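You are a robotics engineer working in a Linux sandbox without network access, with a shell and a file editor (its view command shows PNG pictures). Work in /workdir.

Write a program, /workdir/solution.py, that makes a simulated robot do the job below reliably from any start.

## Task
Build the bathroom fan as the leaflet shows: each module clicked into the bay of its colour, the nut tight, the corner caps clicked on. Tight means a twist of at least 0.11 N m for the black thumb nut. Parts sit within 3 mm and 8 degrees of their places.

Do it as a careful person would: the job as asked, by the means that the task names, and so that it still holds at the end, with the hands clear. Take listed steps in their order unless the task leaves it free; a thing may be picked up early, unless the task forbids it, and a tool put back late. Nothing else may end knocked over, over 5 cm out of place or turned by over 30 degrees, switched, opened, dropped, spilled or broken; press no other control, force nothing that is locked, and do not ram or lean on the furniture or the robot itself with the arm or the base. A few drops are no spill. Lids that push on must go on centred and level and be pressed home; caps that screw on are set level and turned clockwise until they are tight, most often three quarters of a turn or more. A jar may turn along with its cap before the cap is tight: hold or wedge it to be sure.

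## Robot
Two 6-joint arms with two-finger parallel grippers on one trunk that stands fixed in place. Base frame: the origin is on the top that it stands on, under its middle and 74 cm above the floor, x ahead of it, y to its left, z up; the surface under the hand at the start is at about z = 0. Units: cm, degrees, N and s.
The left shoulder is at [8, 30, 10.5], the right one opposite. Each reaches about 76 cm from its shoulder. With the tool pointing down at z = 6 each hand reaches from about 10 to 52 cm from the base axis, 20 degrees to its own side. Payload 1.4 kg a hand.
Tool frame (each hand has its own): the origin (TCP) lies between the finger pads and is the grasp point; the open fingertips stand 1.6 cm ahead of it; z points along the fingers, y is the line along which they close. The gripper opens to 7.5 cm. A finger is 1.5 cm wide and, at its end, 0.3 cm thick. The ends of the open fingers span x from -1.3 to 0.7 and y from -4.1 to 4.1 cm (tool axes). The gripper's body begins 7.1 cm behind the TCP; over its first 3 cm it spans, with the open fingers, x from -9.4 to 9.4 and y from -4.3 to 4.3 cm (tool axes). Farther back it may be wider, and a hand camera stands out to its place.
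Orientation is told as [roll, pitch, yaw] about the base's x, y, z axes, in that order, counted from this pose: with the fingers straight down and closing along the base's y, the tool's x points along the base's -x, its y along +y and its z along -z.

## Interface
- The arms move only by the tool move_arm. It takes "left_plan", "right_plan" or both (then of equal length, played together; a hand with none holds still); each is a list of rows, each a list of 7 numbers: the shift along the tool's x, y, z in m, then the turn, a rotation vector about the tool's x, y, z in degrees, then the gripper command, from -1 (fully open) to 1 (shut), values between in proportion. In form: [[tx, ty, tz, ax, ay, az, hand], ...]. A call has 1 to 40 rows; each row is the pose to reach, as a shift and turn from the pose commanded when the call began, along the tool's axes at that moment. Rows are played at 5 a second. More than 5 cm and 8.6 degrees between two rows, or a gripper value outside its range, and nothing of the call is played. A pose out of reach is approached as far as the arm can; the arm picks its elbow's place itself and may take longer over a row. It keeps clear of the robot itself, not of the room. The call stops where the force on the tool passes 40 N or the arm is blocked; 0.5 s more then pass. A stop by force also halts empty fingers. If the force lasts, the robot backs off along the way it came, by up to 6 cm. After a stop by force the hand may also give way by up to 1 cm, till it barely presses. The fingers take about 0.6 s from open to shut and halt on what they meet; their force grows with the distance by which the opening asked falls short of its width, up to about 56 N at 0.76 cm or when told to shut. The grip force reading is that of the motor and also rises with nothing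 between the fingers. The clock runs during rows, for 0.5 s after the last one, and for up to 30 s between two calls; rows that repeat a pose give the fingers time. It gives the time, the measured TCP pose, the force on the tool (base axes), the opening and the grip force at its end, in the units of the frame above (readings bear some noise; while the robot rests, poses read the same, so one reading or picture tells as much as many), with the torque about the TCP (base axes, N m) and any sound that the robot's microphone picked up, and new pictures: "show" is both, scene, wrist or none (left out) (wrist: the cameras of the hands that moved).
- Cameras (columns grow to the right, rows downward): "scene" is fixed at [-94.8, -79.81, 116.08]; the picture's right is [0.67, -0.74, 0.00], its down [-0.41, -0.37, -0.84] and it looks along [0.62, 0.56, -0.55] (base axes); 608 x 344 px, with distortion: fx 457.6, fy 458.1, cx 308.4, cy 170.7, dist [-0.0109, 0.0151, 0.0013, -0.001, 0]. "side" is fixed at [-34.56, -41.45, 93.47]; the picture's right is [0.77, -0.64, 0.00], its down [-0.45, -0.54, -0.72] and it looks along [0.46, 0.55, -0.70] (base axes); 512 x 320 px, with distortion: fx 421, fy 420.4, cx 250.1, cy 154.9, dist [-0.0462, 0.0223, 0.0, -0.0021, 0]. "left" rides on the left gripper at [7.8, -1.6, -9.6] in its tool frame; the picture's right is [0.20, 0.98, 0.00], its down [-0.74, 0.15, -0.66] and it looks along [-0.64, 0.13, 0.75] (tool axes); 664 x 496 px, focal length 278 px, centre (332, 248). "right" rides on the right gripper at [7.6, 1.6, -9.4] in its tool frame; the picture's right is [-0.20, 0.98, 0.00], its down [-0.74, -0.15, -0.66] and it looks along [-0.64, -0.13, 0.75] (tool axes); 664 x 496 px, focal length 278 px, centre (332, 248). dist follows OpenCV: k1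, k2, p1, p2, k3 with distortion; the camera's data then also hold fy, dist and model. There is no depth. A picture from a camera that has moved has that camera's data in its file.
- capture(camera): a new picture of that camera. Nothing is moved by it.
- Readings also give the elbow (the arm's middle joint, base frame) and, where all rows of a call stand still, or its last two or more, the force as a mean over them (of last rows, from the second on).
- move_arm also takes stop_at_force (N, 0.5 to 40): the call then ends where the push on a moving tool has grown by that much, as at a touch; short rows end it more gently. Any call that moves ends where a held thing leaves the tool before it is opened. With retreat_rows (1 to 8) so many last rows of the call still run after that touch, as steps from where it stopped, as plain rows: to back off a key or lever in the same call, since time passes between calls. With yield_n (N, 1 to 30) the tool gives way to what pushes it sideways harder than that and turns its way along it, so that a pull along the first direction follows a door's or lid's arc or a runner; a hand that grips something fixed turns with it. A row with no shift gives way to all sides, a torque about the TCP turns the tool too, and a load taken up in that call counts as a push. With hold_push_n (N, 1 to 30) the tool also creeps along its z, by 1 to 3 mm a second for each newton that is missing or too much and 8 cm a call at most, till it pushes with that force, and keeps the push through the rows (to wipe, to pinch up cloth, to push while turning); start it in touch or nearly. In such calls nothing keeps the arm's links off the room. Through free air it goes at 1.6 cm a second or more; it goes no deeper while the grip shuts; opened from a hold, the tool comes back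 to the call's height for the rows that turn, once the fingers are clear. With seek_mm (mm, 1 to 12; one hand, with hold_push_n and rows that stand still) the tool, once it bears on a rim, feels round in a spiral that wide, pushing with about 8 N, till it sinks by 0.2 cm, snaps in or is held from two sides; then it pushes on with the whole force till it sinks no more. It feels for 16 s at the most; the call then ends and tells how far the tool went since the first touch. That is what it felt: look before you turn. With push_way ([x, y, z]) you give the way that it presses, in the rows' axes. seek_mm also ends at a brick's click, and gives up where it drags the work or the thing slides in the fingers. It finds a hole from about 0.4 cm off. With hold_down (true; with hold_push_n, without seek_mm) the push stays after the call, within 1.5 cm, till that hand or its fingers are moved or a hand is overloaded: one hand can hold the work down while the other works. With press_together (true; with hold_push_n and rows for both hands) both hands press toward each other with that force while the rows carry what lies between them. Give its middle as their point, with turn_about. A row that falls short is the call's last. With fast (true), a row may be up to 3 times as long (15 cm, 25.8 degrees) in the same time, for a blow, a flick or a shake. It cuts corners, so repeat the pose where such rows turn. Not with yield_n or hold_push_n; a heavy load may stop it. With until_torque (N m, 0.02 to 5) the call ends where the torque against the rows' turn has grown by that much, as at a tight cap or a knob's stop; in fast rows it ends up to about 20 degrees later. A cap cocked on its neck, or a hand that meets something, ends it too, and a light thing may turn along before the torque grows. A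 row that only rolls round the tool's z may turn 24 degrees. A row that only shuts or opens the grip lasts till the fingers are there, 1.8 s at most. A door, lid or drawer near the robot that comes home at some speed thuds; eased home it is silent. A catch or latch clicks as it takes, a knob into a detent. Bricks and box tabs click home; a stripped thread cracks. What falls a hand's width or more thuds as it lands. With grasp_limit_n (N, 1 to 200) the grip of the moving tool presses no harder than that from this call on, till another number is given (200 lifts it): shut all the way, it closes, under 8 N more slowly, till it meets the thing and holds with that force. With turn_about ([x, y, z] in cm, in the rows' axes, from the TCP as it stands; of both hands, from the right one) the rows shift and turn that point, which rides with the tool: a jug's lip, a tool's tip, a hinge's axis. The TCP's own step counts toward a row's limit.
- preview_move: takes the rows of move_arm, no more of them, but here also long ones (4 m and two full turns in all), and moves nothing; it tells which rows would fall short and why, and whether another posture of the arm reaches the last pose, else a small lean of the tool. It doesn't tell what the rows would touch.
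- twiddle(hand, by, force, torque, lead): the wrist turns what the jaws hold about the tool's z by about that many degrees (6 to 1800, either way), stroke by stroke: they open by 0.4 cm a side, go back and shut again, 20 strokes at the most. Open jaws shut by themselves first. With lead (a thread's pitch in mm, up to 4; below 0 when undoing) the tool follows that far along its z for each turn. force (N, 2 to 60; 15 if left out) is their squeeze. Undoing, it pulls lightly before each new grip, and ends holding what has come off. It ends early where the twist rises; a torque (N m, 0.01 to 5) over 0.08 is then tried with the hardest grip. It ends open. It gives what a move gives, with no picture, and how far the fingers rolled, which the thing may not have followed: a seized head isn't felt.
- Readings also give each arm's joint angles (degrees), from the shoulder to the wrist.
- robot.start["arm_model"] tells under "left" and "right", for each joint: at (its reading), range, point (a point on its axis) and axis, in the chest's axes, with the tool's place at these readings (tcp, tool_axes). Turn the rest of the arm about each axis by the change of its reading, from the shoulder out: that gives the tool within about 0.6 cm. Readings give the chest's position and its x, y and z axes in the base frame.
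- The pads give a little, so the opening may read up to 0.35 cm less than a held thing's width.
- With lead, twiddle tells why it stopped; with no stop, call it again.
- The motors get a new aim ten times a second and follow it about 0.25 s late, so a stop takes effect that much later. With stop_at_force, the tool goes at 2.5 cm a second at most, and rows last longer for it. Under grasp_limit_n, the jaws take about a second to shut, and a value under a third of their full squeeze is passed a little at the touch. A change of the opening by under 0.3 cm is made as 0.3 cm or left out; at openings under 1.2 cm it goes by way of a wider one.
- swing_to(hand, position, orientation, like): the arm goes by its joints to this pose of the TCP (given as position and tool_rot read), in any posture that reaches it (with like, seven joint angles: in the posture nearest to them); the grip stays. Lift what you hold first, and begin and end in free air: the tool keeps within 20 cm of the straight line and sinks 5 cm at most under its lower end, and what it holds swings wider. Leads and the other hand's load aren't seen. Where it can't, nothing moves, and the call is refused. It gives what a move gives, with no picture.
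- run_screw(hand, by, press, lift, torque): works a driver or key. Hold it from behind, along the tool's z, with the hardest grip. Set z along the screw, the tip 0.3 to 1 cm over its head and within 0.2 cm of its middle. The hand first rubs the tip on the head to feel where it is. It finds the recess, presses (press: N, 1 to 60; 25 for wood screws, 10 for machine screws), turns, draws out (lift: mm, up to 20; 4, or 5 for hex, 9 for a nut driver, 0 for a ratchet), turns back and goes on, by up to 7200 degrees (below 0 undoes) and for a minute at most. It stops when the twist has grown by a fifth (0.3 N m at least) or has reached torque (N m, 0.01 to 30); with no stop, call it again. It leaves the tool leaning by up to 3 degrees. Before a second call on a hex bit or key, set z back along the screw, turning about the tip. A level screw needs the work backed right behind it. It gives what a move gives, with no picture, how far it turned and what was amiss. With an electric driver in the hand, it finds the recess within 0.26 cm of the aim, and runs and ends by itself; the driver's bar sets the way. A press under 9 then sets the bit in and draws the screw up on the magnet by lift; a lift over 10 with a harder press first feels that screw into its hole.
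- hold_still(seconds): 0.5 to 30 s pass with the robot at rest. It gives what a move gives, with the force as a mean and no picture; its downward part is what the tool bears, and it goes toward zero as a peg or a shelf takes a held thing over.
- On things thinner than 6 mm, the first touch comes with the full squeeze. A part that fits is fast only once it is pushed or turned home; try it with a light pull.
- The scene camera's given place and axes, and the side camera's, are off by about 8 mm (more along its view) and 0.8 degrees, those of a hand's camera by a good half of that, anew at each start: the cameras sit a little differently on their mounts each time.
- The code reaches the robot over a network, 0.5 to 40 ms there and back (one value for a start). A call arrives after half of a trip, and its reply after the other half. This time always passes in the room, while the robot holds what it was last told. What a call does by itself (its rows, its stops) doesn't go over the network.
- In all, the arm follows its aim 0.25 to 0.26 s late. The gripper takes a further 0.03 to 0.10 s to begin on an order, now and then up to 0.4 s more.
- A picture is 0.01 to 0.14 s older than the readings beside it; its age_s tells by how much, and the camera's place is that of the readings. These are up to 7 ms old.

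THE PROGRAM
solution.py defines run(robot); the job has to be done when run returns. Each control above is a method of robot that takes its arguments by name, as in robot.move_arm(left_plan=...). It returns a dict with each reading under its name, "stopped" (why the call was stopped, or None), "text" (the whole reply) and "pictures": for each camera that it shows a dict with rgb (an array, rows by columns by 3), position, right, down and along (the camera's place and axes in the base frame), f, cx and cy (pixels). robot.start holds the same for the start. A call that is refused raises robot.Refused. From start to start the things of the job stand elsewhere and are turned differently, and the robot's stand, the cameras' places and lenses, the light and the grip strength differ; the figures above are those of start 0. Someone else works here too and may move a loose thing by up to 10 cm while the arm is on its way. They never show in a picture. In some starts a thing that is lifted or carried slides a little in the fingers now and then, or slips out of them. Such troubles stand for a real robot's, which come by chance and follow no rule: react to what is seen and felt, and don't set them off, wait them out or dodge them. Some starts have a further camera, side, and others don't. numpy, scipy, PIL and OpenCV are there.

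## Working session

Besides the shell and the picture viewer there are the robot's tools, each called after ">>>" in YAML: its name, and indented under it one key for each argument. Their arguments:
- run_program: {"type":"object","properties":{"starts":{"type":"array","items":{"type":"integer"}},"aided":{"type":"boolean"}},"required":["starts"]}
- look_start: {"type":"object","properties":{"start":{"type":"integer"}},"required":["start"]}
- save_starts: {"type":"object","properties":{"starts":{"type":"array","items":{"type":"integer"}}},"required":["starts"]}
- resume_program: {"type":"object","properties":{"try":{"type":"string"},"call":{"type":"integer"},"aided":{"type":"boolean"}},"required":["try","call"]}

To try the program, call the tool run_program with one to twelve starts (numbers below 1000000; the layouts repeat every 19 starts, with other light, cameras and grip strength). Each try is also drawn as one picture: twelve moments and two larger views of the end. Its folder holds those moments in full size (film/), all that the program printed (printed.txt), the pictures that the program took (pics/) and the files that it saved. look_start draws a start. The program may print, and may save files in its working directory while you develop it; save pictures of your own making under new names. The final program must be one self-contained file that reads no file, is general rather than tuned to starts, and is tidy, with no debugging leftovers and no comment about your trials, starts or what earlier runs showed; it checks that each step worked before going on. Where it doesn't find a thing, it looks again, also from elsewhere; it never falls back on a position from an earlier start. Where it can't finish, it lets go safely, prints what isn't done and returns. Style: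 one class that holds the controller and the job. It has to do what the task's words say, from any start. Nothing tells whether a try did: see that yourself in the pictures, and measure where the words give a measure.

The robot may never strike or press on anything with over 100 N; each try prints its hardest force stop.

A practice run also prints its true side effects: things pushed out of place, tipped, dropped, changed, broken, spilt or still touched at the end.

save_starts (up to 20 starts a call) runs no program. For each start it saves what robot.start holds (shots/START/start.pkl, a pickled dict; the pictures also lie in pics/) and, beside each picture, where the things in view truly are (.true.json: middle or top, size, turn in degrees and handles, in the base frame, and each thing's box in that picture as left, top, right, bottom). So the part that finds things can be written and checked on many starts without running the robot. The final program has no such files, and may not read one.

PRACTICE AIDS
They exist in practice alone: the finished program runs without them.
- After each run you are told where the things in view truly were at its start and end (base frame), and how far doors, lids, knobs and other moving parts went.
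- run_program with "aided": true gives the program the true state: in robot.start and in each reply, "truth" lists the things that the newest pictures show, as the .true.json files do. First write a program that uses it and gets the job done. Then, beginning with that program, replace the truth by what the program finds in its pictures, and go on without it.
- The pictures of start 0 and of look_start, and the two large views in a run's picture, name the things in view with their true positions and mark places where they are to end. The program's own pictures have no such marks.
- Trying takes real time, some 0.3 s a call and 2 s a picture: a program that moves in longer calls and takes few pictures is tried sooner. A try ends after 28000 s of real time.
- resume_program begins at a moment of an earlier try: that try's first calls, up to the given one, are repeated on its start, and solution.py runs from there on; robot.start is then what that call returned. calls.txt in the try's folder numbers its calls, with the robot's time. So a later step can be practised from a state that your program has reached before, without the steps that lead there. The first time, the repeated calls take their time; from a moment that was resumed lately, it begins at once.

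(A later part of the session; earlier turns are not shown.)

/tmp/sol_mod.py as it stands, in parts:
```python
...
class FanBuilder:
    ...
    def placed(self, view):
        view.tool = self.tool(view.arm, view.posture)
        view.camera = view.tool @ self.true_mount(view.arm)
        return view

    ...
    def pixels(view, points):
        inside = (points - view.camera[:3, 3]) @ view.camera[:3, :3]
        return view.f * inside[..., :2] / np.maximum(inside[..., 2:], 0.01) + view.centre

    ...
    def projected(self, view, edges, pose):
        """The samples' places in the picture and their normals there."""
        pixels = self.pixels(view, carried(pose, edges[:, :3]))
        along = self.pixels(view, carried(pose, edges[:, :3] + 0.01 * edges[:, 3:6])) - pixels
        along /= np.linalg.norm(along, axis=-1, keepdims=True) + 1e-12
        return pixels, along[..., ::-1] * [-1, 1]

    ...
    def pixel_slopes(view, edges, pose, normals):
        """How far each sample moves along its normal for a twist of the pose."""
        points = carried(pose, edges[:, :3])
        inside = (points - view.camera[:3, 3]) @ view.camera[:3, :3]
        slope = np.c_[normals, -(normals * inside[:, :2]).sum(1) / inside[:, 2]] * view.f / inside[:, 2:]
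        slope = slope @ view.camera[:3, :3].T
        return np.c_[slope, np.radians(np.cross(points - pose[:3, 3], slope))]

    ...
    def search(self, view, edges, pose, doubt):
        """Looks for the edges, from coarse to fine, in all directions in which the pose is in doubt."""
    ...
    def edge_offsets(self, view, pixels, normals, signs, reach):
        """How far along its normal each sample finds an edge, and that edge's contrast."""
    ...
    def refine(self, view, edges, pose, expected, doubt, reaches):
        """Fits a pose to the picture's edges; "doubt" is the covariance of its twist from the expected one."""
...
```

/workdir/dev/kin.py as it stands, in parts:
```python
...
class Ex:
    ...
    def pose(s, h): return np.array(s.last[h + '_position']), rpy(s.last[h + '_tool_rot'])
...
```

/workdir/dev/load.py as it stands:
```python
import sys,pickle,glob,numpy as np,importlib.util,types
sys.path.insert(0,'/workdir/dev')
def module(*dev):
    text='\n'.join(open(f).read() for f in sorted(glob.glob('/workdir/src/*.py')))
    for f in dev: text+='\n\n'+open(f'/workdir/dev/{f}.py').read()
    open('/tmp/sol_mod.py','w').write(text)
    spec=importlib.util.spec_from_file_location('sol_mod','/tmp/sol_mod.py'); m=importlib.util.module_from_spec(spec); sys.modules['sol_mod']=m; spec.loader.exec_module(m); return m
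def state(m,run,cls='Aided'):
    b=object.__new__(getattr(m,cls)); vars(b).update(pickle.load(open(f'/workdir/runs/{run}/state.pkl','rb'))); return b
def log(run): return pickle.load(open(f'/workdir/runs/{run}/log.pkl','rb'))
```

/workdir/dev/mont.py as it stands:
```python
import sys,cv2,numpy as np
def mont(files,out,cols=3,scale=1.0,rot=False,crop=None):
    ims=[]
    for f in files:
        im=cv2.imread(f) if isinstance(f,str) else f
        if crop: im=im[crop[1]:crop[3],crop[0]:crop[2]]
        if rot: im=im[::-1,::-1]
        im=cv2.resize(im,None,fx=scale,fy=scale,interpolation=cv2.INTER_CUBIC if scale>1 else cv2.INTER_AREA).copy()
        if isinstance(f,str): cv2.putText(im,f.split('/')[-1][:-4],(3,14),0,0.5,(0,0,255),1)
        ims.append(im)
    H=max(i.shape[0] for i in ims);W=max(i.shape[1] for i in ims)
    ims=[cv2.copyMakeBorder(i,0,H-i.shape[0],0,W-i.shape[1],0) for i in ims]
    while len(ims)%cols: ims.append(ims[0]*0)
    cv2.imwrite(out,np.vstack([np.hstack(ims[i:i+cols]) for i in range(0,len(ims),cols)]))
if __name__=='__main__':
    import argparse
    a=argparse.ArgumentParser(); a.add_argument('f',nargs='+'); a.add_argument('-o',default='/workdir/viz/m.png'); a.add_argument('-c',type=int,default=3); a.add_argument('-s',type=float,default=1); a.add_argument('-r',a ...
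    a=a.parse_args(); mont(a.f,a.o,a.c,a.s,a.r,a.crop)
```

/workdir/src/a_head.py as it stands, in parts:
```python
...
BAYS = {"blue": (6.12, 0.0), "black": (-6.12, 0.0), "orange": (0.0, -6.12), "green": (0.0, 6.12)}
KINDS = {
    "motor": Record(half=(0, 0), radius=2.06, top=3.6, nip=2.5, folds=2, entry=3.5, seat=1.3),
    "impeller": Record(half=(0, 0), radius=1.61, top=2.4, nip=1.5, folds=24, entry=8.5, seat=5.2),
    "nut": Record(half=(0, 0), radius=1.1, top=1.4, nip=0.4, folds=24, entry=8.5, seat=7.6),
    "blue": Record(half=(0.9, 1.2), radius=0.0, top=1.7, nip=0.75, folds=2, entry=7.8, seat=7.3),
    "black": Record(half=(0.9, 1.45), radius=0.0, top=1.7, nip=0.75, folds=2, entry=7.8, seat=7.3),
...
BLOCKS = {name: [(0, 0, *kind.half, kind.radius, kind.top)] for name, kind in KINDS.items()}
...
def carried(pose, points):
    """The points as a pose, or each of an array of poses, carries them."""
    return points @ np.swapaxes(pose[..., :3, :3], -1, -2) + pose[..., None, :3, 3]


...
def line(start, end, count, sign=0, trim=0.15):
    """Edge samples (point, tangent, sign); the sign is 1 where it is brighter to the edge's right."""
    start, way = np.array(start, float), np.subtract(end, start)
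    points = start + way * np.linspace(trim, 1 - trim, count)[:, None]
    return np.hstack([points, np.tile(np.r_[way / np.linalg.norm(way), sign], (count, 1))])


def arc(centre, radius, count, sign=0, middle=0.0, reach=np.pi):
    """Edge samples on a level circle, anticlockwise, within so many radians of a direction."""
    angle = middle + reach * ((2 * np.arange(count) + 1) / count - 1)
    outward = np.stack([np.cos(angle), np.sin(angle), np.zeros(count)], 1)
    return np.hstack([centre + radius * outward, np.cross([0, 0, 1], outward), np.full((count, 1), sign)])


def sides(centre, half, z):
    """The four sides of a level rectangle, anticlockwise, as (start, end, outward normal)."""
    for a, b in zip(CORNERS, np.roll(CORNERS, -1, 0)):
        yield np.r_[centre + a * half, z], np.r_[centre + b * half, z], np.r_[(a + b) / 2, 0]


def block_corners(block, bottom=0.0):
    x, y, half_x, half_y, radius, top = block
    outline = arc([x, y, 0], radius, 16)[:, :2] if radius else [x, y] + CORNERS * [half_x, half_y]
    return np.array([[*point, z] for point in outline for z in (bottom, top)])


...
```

>>> run_program:
  starts: [0,2,3]
  aided: true

```text
start 0: the program ran to its end; ended at 168 s after 110 calls; force stops 0; side effects: none; picture: runs/013_start0/film.png
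truly, at the start (base frame, cm): fan motor middle [15.5, 42.9, 3.6], turned 175.0 degrees; grey impeller middle [20.5, 63.3, 1.2], turned 104.0 degrees; fan grille middle [32.7, 47.2, 1.9], turned -83.0 degrees; green timer module middle [18.1, -9.2, 0.9], turned -92.0 degrees; orange terminal block middle [30.6, 6.7, 0.9], turned 16.0 degrees; black capacitor middle [11.6, 6.5, 0.9], turned -110.0 degrees; blue damp sensor middle [29.2, -12.7, 0.9], turned -71.0 degrees; black thumb nut middle [7.8, 16.1, 0.7], turned 176.0 degrees; grey corner cap middle [18.1, 6.4, 0.7], turned -106.0 degrees; grey corner cap middle [26.0, 1.7, 0.7], turned 71.0 degrees; grey corner cap middle [30.5, 2.7, 0.7], turned -82.0 degrees; grey corner cap middle [28.5, 11.9, 0.7], turned 161.0 degrees; fan carton middle [52.0, -27.0, 8.5], turned -99.0 degrees; fan housing middle [26.5, 25.0, 5.9], turned -90.0 degrees; leaflet middle [57.6, 18.7, 13.3], turned -103.0 degrees
truly, at the end (base frame, cm): fan motor middle [15.5, 42.9, 3.6], turned 175.0 degrees; grey impeller middle [20.5, 63.3, 1.2], turned 104.0 degrees; fan grille middle [32.7, 47.2, 1.9], turned -83.0 degrees; green timer module middle [18.1, -9.2, 0.9], turned -92.0 degrees; orange terminal block middle [30.6, 6.7, 0.9], turned 16.0 degrees; black capacitor middle [11.6, 6.5, 0.9], turned -110.0 degrees; blue damp sensor middle [29.2, -12.7, 0.9], turned -71.0 degrees; black thumb nut middle [7.8, 16.1, 0.7], turned 176.0 degrees; grey corner cap middle [18.1, 6.4, 0.7], turned -106.0 degrees; grey corner cap middle [26.0, 1.7, 0.7], turned 71.0 degrees; grey corner cap middle [30.5, 2.7, 0.7], turned -82.0 degrees; grey corner cap middle [28.5, 11.9, 0.7], turned 161.0 degrees; fan carton middle [52.0, -27.0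, 8.5], turned -99.0 degrees; fan housing middle [26.5, 25.0, 5.9], turned -90.0 degrees; leaflet middle [57.6, 18.7, 13.3], turned -103.0 degrees
done

start 2: the program ran to its end; ended at 149 s after 105 calls; force stops 0; side effects: none; picture: runs/013_start2/film.png
truly, at the start (base frame, cm): fan motor middle [15.8, 53.5, 3.6], turned -52.0 degrees; grey impeller middle [31.3, 62.2, 1.2], turned 151.0 degrees; fan grille middle [31.7, 46.1, 1.9], turned -92.0 degrees; green timer module middle [12.1, 13.5, 0.9], turned -39.0 degrees; orange terminal block middle [22.6, -14.6, 0.9], turned 123.0 degrees; black capacitor middle [28.3, 8.7, 0.9], turned 29.0 degrees; blue damp sensor middle [37.8, -8.2, 0.9], turned -156.0 degrees; black thumb nut middle [20.9, 0.3, 0.7], turned 5.0 degrees; grey corner cap middle [41.8, 23.7, 0.7], turned 30.0 degrees; grey corner cap middle [33.7, 13.4, 0.7], turned -75.0 degrees; grey corner cap middle [12.3, 26.0, 0.7], turned -25.0 degrees; grey corner cap middle [37.7, 11.3, 0.7], turned -82.0 degrees; fan carton middle [52.0, -27.0, 8.5], turned -99.0 degrees; fan housing middle [26.5, 25.0, 5.9], turned -90.0 degrees; leaflet middle [56.8, 24.8, 13.3], turned -87.0 degrees
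truly, at the end (base frame, cm): fan motor middle [15.8, 53.5, 3.6], turned -52.0 degrees; grey impeller middle [31.3, 62.2, 1.2], turned 151.0 degrees; fan grille middle [31.7, 46.1, 1.9], turned -92.0 degrees; green timer module middle [12.1, 13.5, 0.9], turned -39.0 degrees; orange terminal block middle [22.6, -14.6, 0.9], turned 123.0 degrees; black capacitor middle [28.3, 8.7, 0.9], turned 29.0 degrees; blue damp sensor middle [37.8, -8.2, 0.9], turned -156.0 degrees; black thumb nut middle [20.9, 0.3, 0.7], turned 5.0 degrees; grey corner cap middle [41.8, 23.7, 0.7], turned 30.0 degrees; grey corner cap middle [33.7, 13.4, 0.7], turned -75.0 degrees; grey corner cap middle [12.3, 26.0, 0.7], turned -25.0 degrees; grey corner cap middle [37.7, 11.3, 0.7], turned -82.0 degrees; fan housing middle [26.5, 25.0, 5.9], turned -90.0 degrees; fan carton middle [52.0, -27.0, 8.5], turned -99.0 degrees; leaflet middle [56.8, 24.8, 13.3], turned -87.0 degrees
done

start 3: the program ran to its end; ended at 26 s after 18 calls; force stops 0; side effects: none; picture: runs/013_start3/film.png
truly, at the start (base frame, cm): grey impeller middle [23.3, 57.9, 1.2], turned 55.0 degrees; fan grille middle [40.6, 49.0, 1.9], turned -6.0 degrees; green timer module middle [23.8, 8.9, 0.9], turned 21.0 degrees; orange terminal block middle [38.2, 4.2, 0.9], turned 93.0 degrees; black capacitor middle [42.5, 18.5, 0.9], turned -95.0 degrees; blue damp sensor middle [21.4, 1.0, 0.9], turned 27.0 degrees; black thumb nut middle [37.1, 11.7, 0.7], turned 70.0 degrees; grey corner cap middle [39.8, -12.5, 0.7], turned 24.0 degrees; grey corner cap middle [38.7, 22.6, 0.7], turned 89.0 degrees; grey corner cap middle [36.4, -8.7, 0.7], turned 159.0 degrees; grey corner cap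 middle [27.3, -6.8, 0.7], turned 41.0 degrees; fan carton middle [52.0, -26.9, 8.5], turned -99.0 degrees; fan housing middle [26.5, 25.0, 5.9], turned -90.0 degrees; leaflet middle [62.0, 27.1, 13.3], turned -90.0 degrees
truly, at the end (base frame, cm): fan motor middle [24.5, 44.2, 3.6], turned 64.0 degrees; grey impeller middle [23.3, 57.9, 1.2], turned 55.0 degrees; fan grille middle [40.6, 49.0, 1.9], turned -6.0 degrees; green timer module middle [23.8, 8.9, 0.9], turned 21.0 degrees; orange terminal block middle [38.2, 4.2, 0.9], turned 93.0 degrees; black capacitor middle [42.5, 18.5, 0.9], turned -95.0 degrees; blue damp sensor middle [21.4, 1.0, 0.9], turned 27.0 degrees; black thumb nut middle [37.1, 11.7, 0.7], turned 70.0 degrees; grey corner cap middle [39.8, -12.5, 0.7], turned 24.0 degrees; grey corner cap middle [36.4, -8.7, 0.7], turned 159.0 degrees; grey corner cap middle [27.3, -6.8, 0.7], turned 41.0 degrees; fan carton middle [52.0, -26.9, 8.5], turned -99.0 degrees; fan housing middle [26.5, 25.0, 5.9], turned -90.0 degrees
ValueError: matmul: Input operand 1 does not have enough dimensions (has 0, gufunc core with signature (n?,k),(k,m?)->(n?,m?) requires 1)
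```

```bash
cd /workdir; cat > dev/v1.py <<'E'
from load import *
m=module('spy','aid'); globals().update({k:v for k,v in vars(m).items() if not k.startswith('__')})
from mont import mont
def crop(b,v,pose,kind,size=300,gamma=0.7,pts=None,pad=6):
    c=np.vstack([block_corners(k) for k in BLOCKS[kind]])
    px=b.pixels(v,carried(pose,c)); mid=(px.min(0)+px.max(0))/2; h=(px.max(0)-px.min(0)).max()/2+pad; k=size/2/h
    M=np.array([[-k,0,size/2+k*mid[0]],[0,-k,size/2+k*mid[1]]])
    im=cv2.warpAffine((255*(v.image[...,::-1]/255.)**gamma).astype(np.uint8),M,(size,size),flags=cv2.INTER_CUBIC)
    if pts is not None:
        for p in b.pixels(v,carried(pose,pts))@M[:,:2].T+M[:,2]: cv2.circle(im,tuple(np.round(p*8).astype(int)),6,(0,0,255),-1,cv2.LINE_AA,3)
    return im
def views(run,kinds):
    b=state(m,run)
    for v in b.kept:
        if v.tag is not None and v.tag.kind in kinds:
            v.image=v.image.astype(np.float32); yield b,b.placed(v)
if __name__=='__main__':
    ims=[]
    for run in ('013_start0','013_start2'):
        ims+=[crop(b,v,v.tag.pose,v.tag.kind) for b,v in views(run,sys.argv[2:])][::int(sys.argv[1])]
    mont(ims,'/workdir/viz/m.png',4)
E
cd dev; python3 v1.py 2 motor
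```

```text
(no output)
```

View /workdir/viz/m.png

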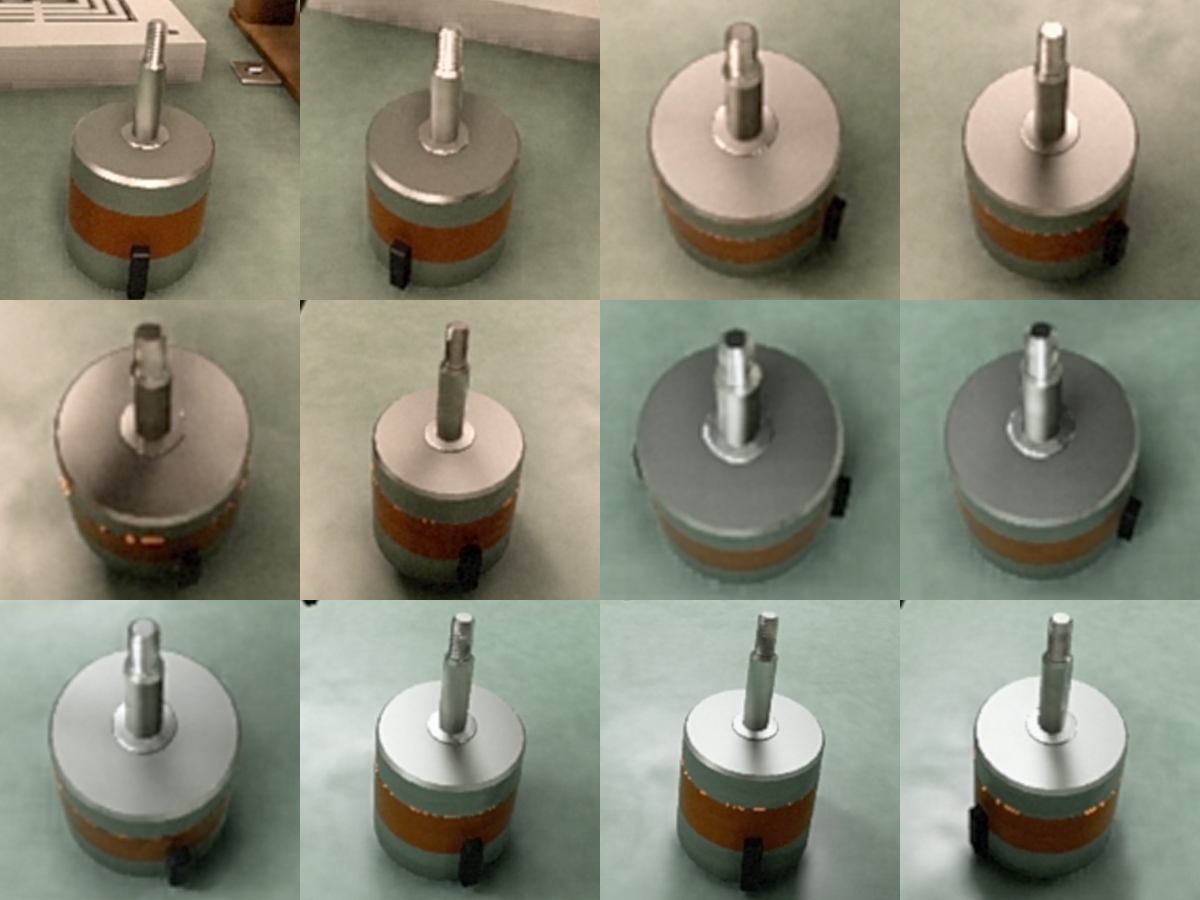

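```bash
cd /workdir/dev; cat > v2.py <<'E'
from v1 import *
ims=[]
for kind in ('impeller','nut','cap','black','green','blue'):
    for run in ('013_start0','013_start2'):
        vs=list(views(run,[kind])); ims+=[crop(b,v,v.tag.pose,kind,230,pad=9) for b,v in (vs[0],vs[-1])]
mont(ims,'/workdir/viz/m.png',4)
E
python3 v2.py
```

```text
Traceback (most recent call last):
  File "/workdir/dev/v2.py", line 5, in <module>
    vs=list(views(run,[kind])); ims+=[crop(b,v,v.tag.pose,kind,230,pad=9) for b,v in (vs[0],vs[-1])]
                                                                                      ~~^^^
IndexError: list index out of range
```

View /workdir/viz/m.png

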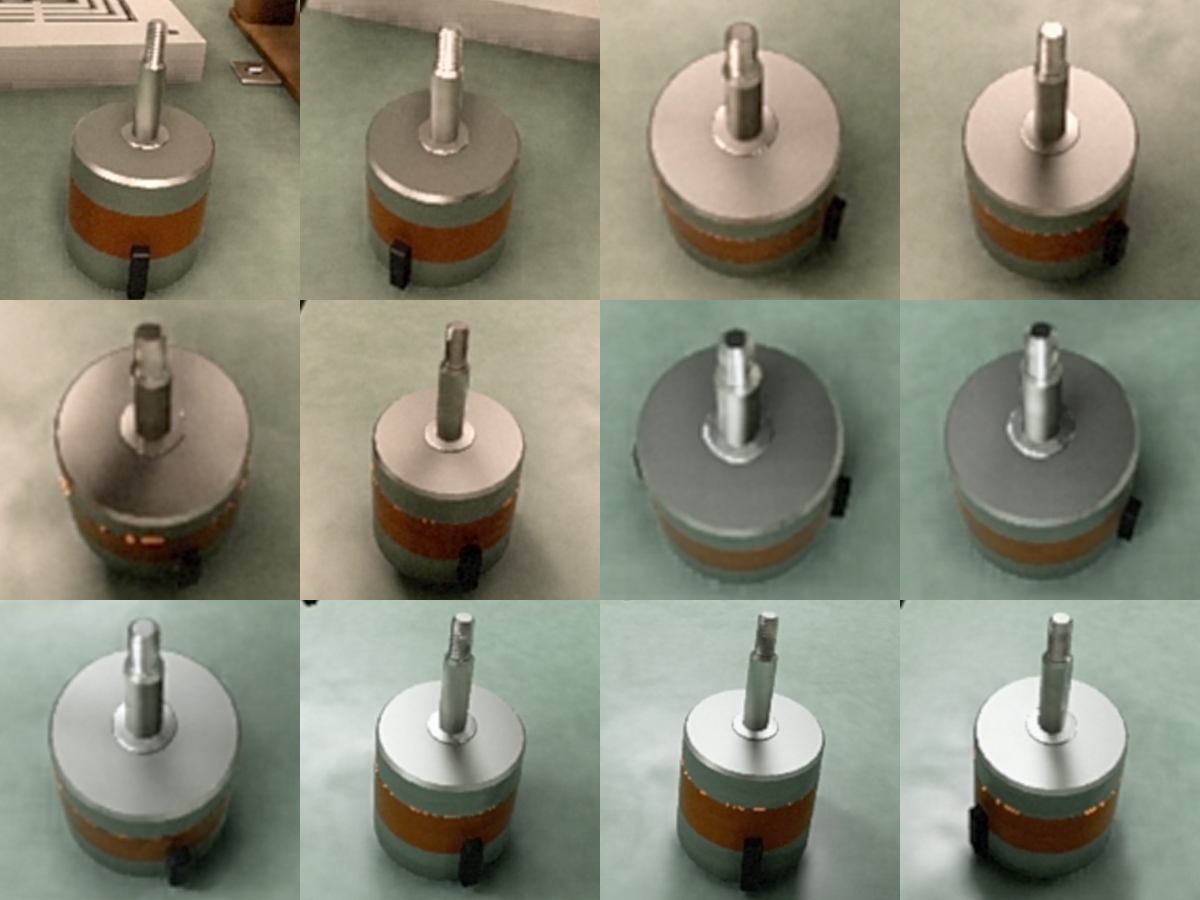

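```bash
cd /workdir/dev; sed -i 's/for b,v in (vs\[0\],vs\[-1\])/for b,v in vs[:1]+vs[-1:]/' v2.py; python3 v2.py && echo ok
```

```text
ok
```

View /workdir/viz/m.png

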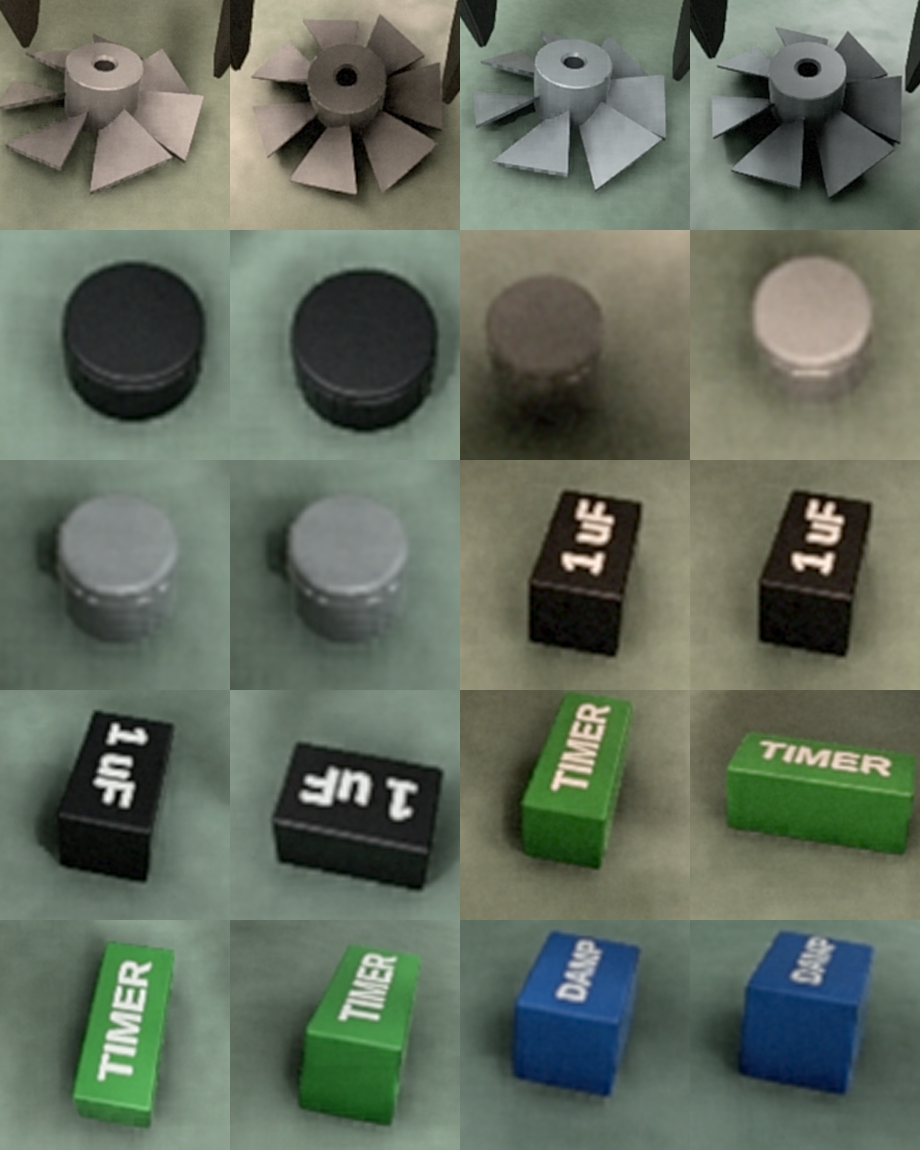

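```bash
cd /workdir/dev; cat > shapefit.py <<'E'
from v1 import *
def transform(im,gamma,chroma):
    im=255*(im/255.)**gamma; y=im.mean(2,keepdims=True); return (y+chroma*(im-y)).astype(np.float32)
def motor(P,eye):
    f,a=np.arctan2(eye[1],eye[0]),np.arccos(min(2.06/np.hypot(*eye[:2]),1.0))
    return {'far':arc([0,0,3.55],P['far'],24,0,f+np.pi,np.pi-a),'near':arc([0,0,P['nz']],2.02,12,0,f,a),
      'b1':arc([0,0,P['b1']],2.07,16,0,f,.85*a),'b0':arc([0,0,P['b0']],2.07,16,0,f,.85*a),
      'shaft':np.vstack([line([P['sr']*np.cos(t),P['sr']*np.sin(t),4.2],[P['sr']*np.cos(t),P['sr']*np.sin(t),6.2],6) for t in (f-np.pi/2,f+np.pi/2)]),
      'side':np.vstack([line([P['br']*np.cos(t),P['br']*np.sin(t),1.2],[P['br']*np.cos(t),P['br']*np.sin(t),2.4],5) for t in (f-a,f+a)]),
      'foot':arc([0,0,P['foot']],2.06,12,0,f,.85*a)}
def drum(top,r0):
    def g(P,eye):
        f,a=np.arctan2(eye[1],eye[0]),np.arccos(min(r0/np.hypot(*eye[:2]),1.0))
        d={'far':arc([0,0,top],P['far'],22,0,f+np.pi,np.pi-a),'near':arc([0,0,top],P['near'],14,0,f,a),
      'side':np.vstack([line([P['br']*np.cos(t),P['br']*np.sin(t),top-1.3],[P['br']*np.cos(t),P['br']*np.sin(t),top],5) for t in (f-a,f+a)])}
        if 'foot' in P: d['foot']=arc([0,0,0],P['foot'],14,0,f,.9*a)
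        if 'bore' in P: d['borefar']=arc([0,0,top],P['bore'],8,1,f+np.pi,1.5); d['borenear']=arc([0,0,top],P['bn'],8,1,f,1.5)
        return d
    return g
def box(half):
    def g(P,eye):
        d={'far':[],'near':[],'foot':[],'side':[]}; h=np.array(half)
        for key,z in (('far',1.7),('near',1.7),('foot',0),('side',0)):
            S=list(sides(0,h+P[key],z)); front=[(eye-s)@o>0 for s,e,o in sides(0,h,0)]
            for i,(s,e,o) in enumerate(S):
                if key=='side':
                    if front[i]!=front[i-1]: d[key].append(line(s,s+[0,0,1.7],4,trim=.25))
                elif front[i]!=(key=='far'): d[key].append(line(s,e,8))
        return {k:np.vstack(v) for k,v in d.items() if v}
    return g
MODELS={'motor':(motor,dict(far=2.02,nz=3.55,b1=2.5,b0=1.1,sr=.3,br=2.07,foot=0.)),'impeller':(drum(2.4,1.6),dict(far=1.6,near=1.58,br=1.6,bore=.4,bn=.4)),
 'nut':(drum(1.4,1.1),dict(far=1.08,near=1.08,br=1.1,foot=1.1)),'cap':(drum(1.4,.8),dict(far=.78,near=.78,br=.8,foot=.8))}
for k in BAYS: MODELS[k]=(box(KINDS[k].half),dict(far=0.,near=0.,foot=0.,side=0.))
def fit(kind,data,gamma,chroma,show=False):
    g,P=MODELS[kind]; P=dict(P); keys=list(P)
    vs=[(b,Record(**{**vars(v),'image':transform(v.image,gamma,chroma)})) for b,v in data]
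    poses=[None]*len(vs); doubt=np.diag([.3,.3,.1,.3,.3,3])**2
    for it in range(5):
        H=np.eye(len(keys))*25; r=np.zeros(len(keys)); stats={}; Z=[]; ims=[];Q=[]
        for i,(b,v) in enumerate(vs):
            ex=v.tag.pose; eye=np.linalg.solve(ex,v.camera[:,3])[:3]
            G=g(P,eye); E=np.vstack(list(G.values())); lab=np.concatenate([[k]*len(e) for k,e in G.items()])
            if poses[i] is None: poses[i]=b.search(v,E,ex,doubt)
            f=b.refine(v,E,poses[i],ex,doubt,(2,1.5,1.5)); poses[i]=f.pose; Q.append(f.quality)
            px,n=b.projected(v,E,f.pose); off,c=b.edge_offsets(v,px,n,E[:,6],1.5); J=b.pixel_slopes(v,E,f.pose,n)
            D=np.stack([((b.projected(v,np.vstack(list(g({**P,k:P[k]+.01},eye).values())),f.pose)[0]-px)*n).sum(1)/.01 for k in keys],1)
            w=np.clip((c-5)/25,0,1)/(1+(off/.6)**2)**2*4
            A=(J.T*w)@J+np.linalg.inv(doubt); B=(J.T*w)@D
            H+=(D.T*w)@D-B.T@np.linalg.solve(A,B); r+=D.T@(w*off)
            for k in G: stats.setdefault(k,[]).append(np.c_[off[lab==k],c[lab==k]])
            Z.append(b.refine(v,E,f.pose,ex,np.diag([.3,.3,3,.3,.3,3])**2,(1.5,1.5)).pose[2,3])
            if show and it==4: ims.append(crop(b,v,f.pose,kind,300,1,E[:,:3]))
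        for k,d in zip(keys,np.linalg.solve(H,r)): P[k]+=d
    print(kind,len(vs),gamma,chroma,{k:round(float(x),3) for k,x in P.items()},'q %.2f min %.2f'%(np.mean(Q),np.min(Q)),'z %.2f +- %.2f'%(np.mean(Z),np.std(Z)),
      ' '.join('%s %.2f/%d'%(k,((np.abs(s[:,0])<.6)&(s[:,1]>9)).mean(),np.median(s[:,1])) for k,s in ((k,np.vstack(s)) for k,s in stats.items())))
    return ims
if __name__=='__main__':
    for kind in sys.argv[1:]:
        data=[x for run in ('013_start0','013_start2') for x in views(run,[kind])]
        for gamma,chroma in ((1,1),(.7,1),(.7,2.5)): fit(kind,data,gamma,chroma)
E
python3 shapefit.py motor impeller nut cap black green blue orange
```

```text
motor 24 1 1 {'far': 1.986, 'nz': 3.563, 'b1': 2.478, 'b0': 1.112, 'sr': 0.353, 'br': 2.083, 'foot': 0.015} q 0.77 min 0.54 z -0.00 +- 0.13 far 0.84/63 near 0.81/75 b1 0.70/24 b0 0.70/18 shaft 0.40/108 side 0.81/48 foot 0.65/20
motor 24 0.7 1 {'far': 1.987, 'nz': 3.558, 'b1': 2.47, 'b0': 1.121, 'sr': 0.353, 'br': 2.082, 'foot': 0.021} q 0.81 min 0.68 z 0.00 +- 0.13 far 0.82/55 near 0.80/70 b1 0.74/33 b0 0.79/26 shaft 0.44/99 side 0.79/54 foot 0.76/28
motor 24 0.7 2.5 {'far': 1.988, 'nz': 3.548, 'b1': 2.459, 'b0': 1.105, 'sr': 0.354, 'br': 2.087, 'foot': 0.002} q 0.83 min 0.69 z -0.01 +- 0.13 far 0.83/55 near 0.83/69 b1 0.81/50 b0 0.84/44 shaft 0.46/99 side 0.80/56 foot 0.75/29
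impeller 11 1 1 {'far': 1.593, 'near': 1.601, 'br': 1.614, 'bore': 0.372, 'bn': 0.484} q 0.90 min 0.82 z 0.03 +- 0.06 far 0.88/43 near 0.88/74 side 0.73/52 borefar 0.78/67 borenear 0.74/118
impeller 11 0.7 1 {'far': 1.597, 'near': 1.601, 'br': 1.62, 'bore': 0.369, 'bn': 0.465} q 0.90 min 0.85 z 0.03 +- 0.06 far 0.88/42 near 0.88/73 side 0.75/64 borefar 0.80/92 borenear 0.84/134
impeller 11 0.7 2.5 {'far': 1.598, 'near': 1.602, 'br': 1.62, 'bore': 0.368, 'bn': 0.467} q 0.91 min 0.85 z 0.03 +- 0.06 far 0.88/42 near 0.86/73 side 0.75/64 borefar 0.80/92 borenear 0.84/134
nut 2 1 1 {'far': 1.074, 'near': 1.067, 'br': 1.107, 'foot': 1.022} q 0.95 min 0.95 z -0.03 +- 0.02 far 1.00/91 near 0.82/23 side 1.00/62 foot 0.89/92
nut 2 0.7 1 {'far': 1.069, 'near': 1.063, 'br': 1.101, 'foot': 1.012} q 0.95 min 0.95 z -0.03 +- 0.02 far 1.00/109 near 0.79/36 side 1.00/78 foot 0.89/117
nut 2 0.7 2.5 {'far': 1.069, 'near': 1.064, 'br': 1.101, 'foot': 1.012} q 0.94 min 0.93 z -0.03 +- 0.02 far 1.00/110 near 0.79/36 side 1.00/78 foot 0.89/118
cap 9 1 1 {'far': 0.756, 'near': 0.77, 'br': 0.771, 'foot': 0.732} q 0.87 min 0.72 z 0.01 +- 0.09 far 0.99/49 near 0.83/76 side 0.62/31 foot 0.76/26
cap 9 0.7 1 {'far': 0.758, 'near': 0.773, 'br': 0.773, 'foot': 0.731} q 0.88 min 0.77 z 0.01 +- 0.09 far 0.99/47 near 0.83/71 side 0.66/34 foot 0.79/31
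cap 9 0.7 2.5 {'far': 0.758, 'near': 0.773, 'br': 0.773, 'foot': 0.731} q 0.90 min 0.78 z 0.01 +- 0.09 far 1.00/48 near 0.82/71 side 0.68/34 foot 0.83/32
black 5 1 1 {'far': -0.04, 'near': -0.028, 'foot': -0.065, 'side': -0.048} q 0.88 min 0.70 z -0.03 +- 0.05 far 0.99/76 near 0.99/48 foot 0.56/63 side 0.93/79
black 5 0.7 1 {'far': -0.045, 'near': -0.032, 'foot': -0.071, 'side': -0.056} q 0.89 min 0.73 z -0.02 +- 0.05 far 0.99/93 near 1.00/64 foot 0.54/79 side 0.95/99
black 5 0.7 2.5 {'far': -0.045, 'near': -0.032, 'foot': -0.071, 'side': -0.056} q 0.89 min 0.73 z -0.02 +- 0.05 far 0.99/93 near 1.00/64 foot 0.54/76 side 0.95/99
green 8 1 1 {'far': -0.012, 'near': -0.005, 'foot': -0.075, 'side': -0.031} q 0.87 min 0.73 z 0.08 +- 0.20 far 0.87/31 near 0.82/40 foot 0.77/34 side 0.77/21
green 8 0.7 1 {'far': -0.004, 'near': -0.006, 'foot': -0.075, 'side': -0.029} q 0.90 min 0.73 z 0.06 +- 0.20 far 0.96/35 near 0.72/49 foot 0.78/43 side 0.78/26
green 8 0.7 2.5 {'far': -0.01, 'near': 0.017, 'foot': -0.054, 'side': -0.017} q 0.93 min 0.75 z 0.04 +- 0.21 far 1.00/54 near 0.72/56 foot 0.88/56 side 0.95/45
blue 3 1 1 {'far': 0.02, 'near': 0.007, 'foot': -0.077, 'side': -0.024} q 0.85 min 0.77 z 0.03 +- 0.01 far 0.88/55 near 0.50/32 foot 0.77/33 side 0.75/19
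blue 3 0.7 1 {'far': 0.001, 'near': 0.022, 'foot': -0.08, 'side': -0.006} q 0.88 min 0.82 z 0.02 +- 0.01 far 0.88/62 near 0.71/40 foot 0.77/48 side 0.83/25
blue 3 0.7 2.5 {'far': -0.03, 'near': 0.042, 'foot': -0.043, 'side': -0.005} q 0.76 min 0.73 z 0.03 +- 0.02 far 0.90/89 near 0.50/49 foot 0.75/68 side 0.92/57
orange 7 1 1 {'far': -0.018, 'near': -0.002, 'foot': -0.024, 'side': -0.022} q 0.90 min 0.79 z 0.02 +- 0.20 far 0.95/59 near 0.75/47 foot 0.79/37 side 0.93/51
orange 7 0.7 1 {'far': -0.015, 'near': -0.002, 'foot': -0.027, 'side': -0.023} q 0.88 min 0.77 z 0.02 +- 0.22 far 0.95/57 near 0.81/49 foot 0.75/42 side 0.86/49
orange 7 0.7 2.5 {'far': -0.028, 'near': 0.027, 'foot': -0.038, 'side': -0.014} q 0.90 min 0.77 z 0.06 +- 0.19 far 0.96/110 near 0.71/80 foot 0.90/88 side 0.93/98
```

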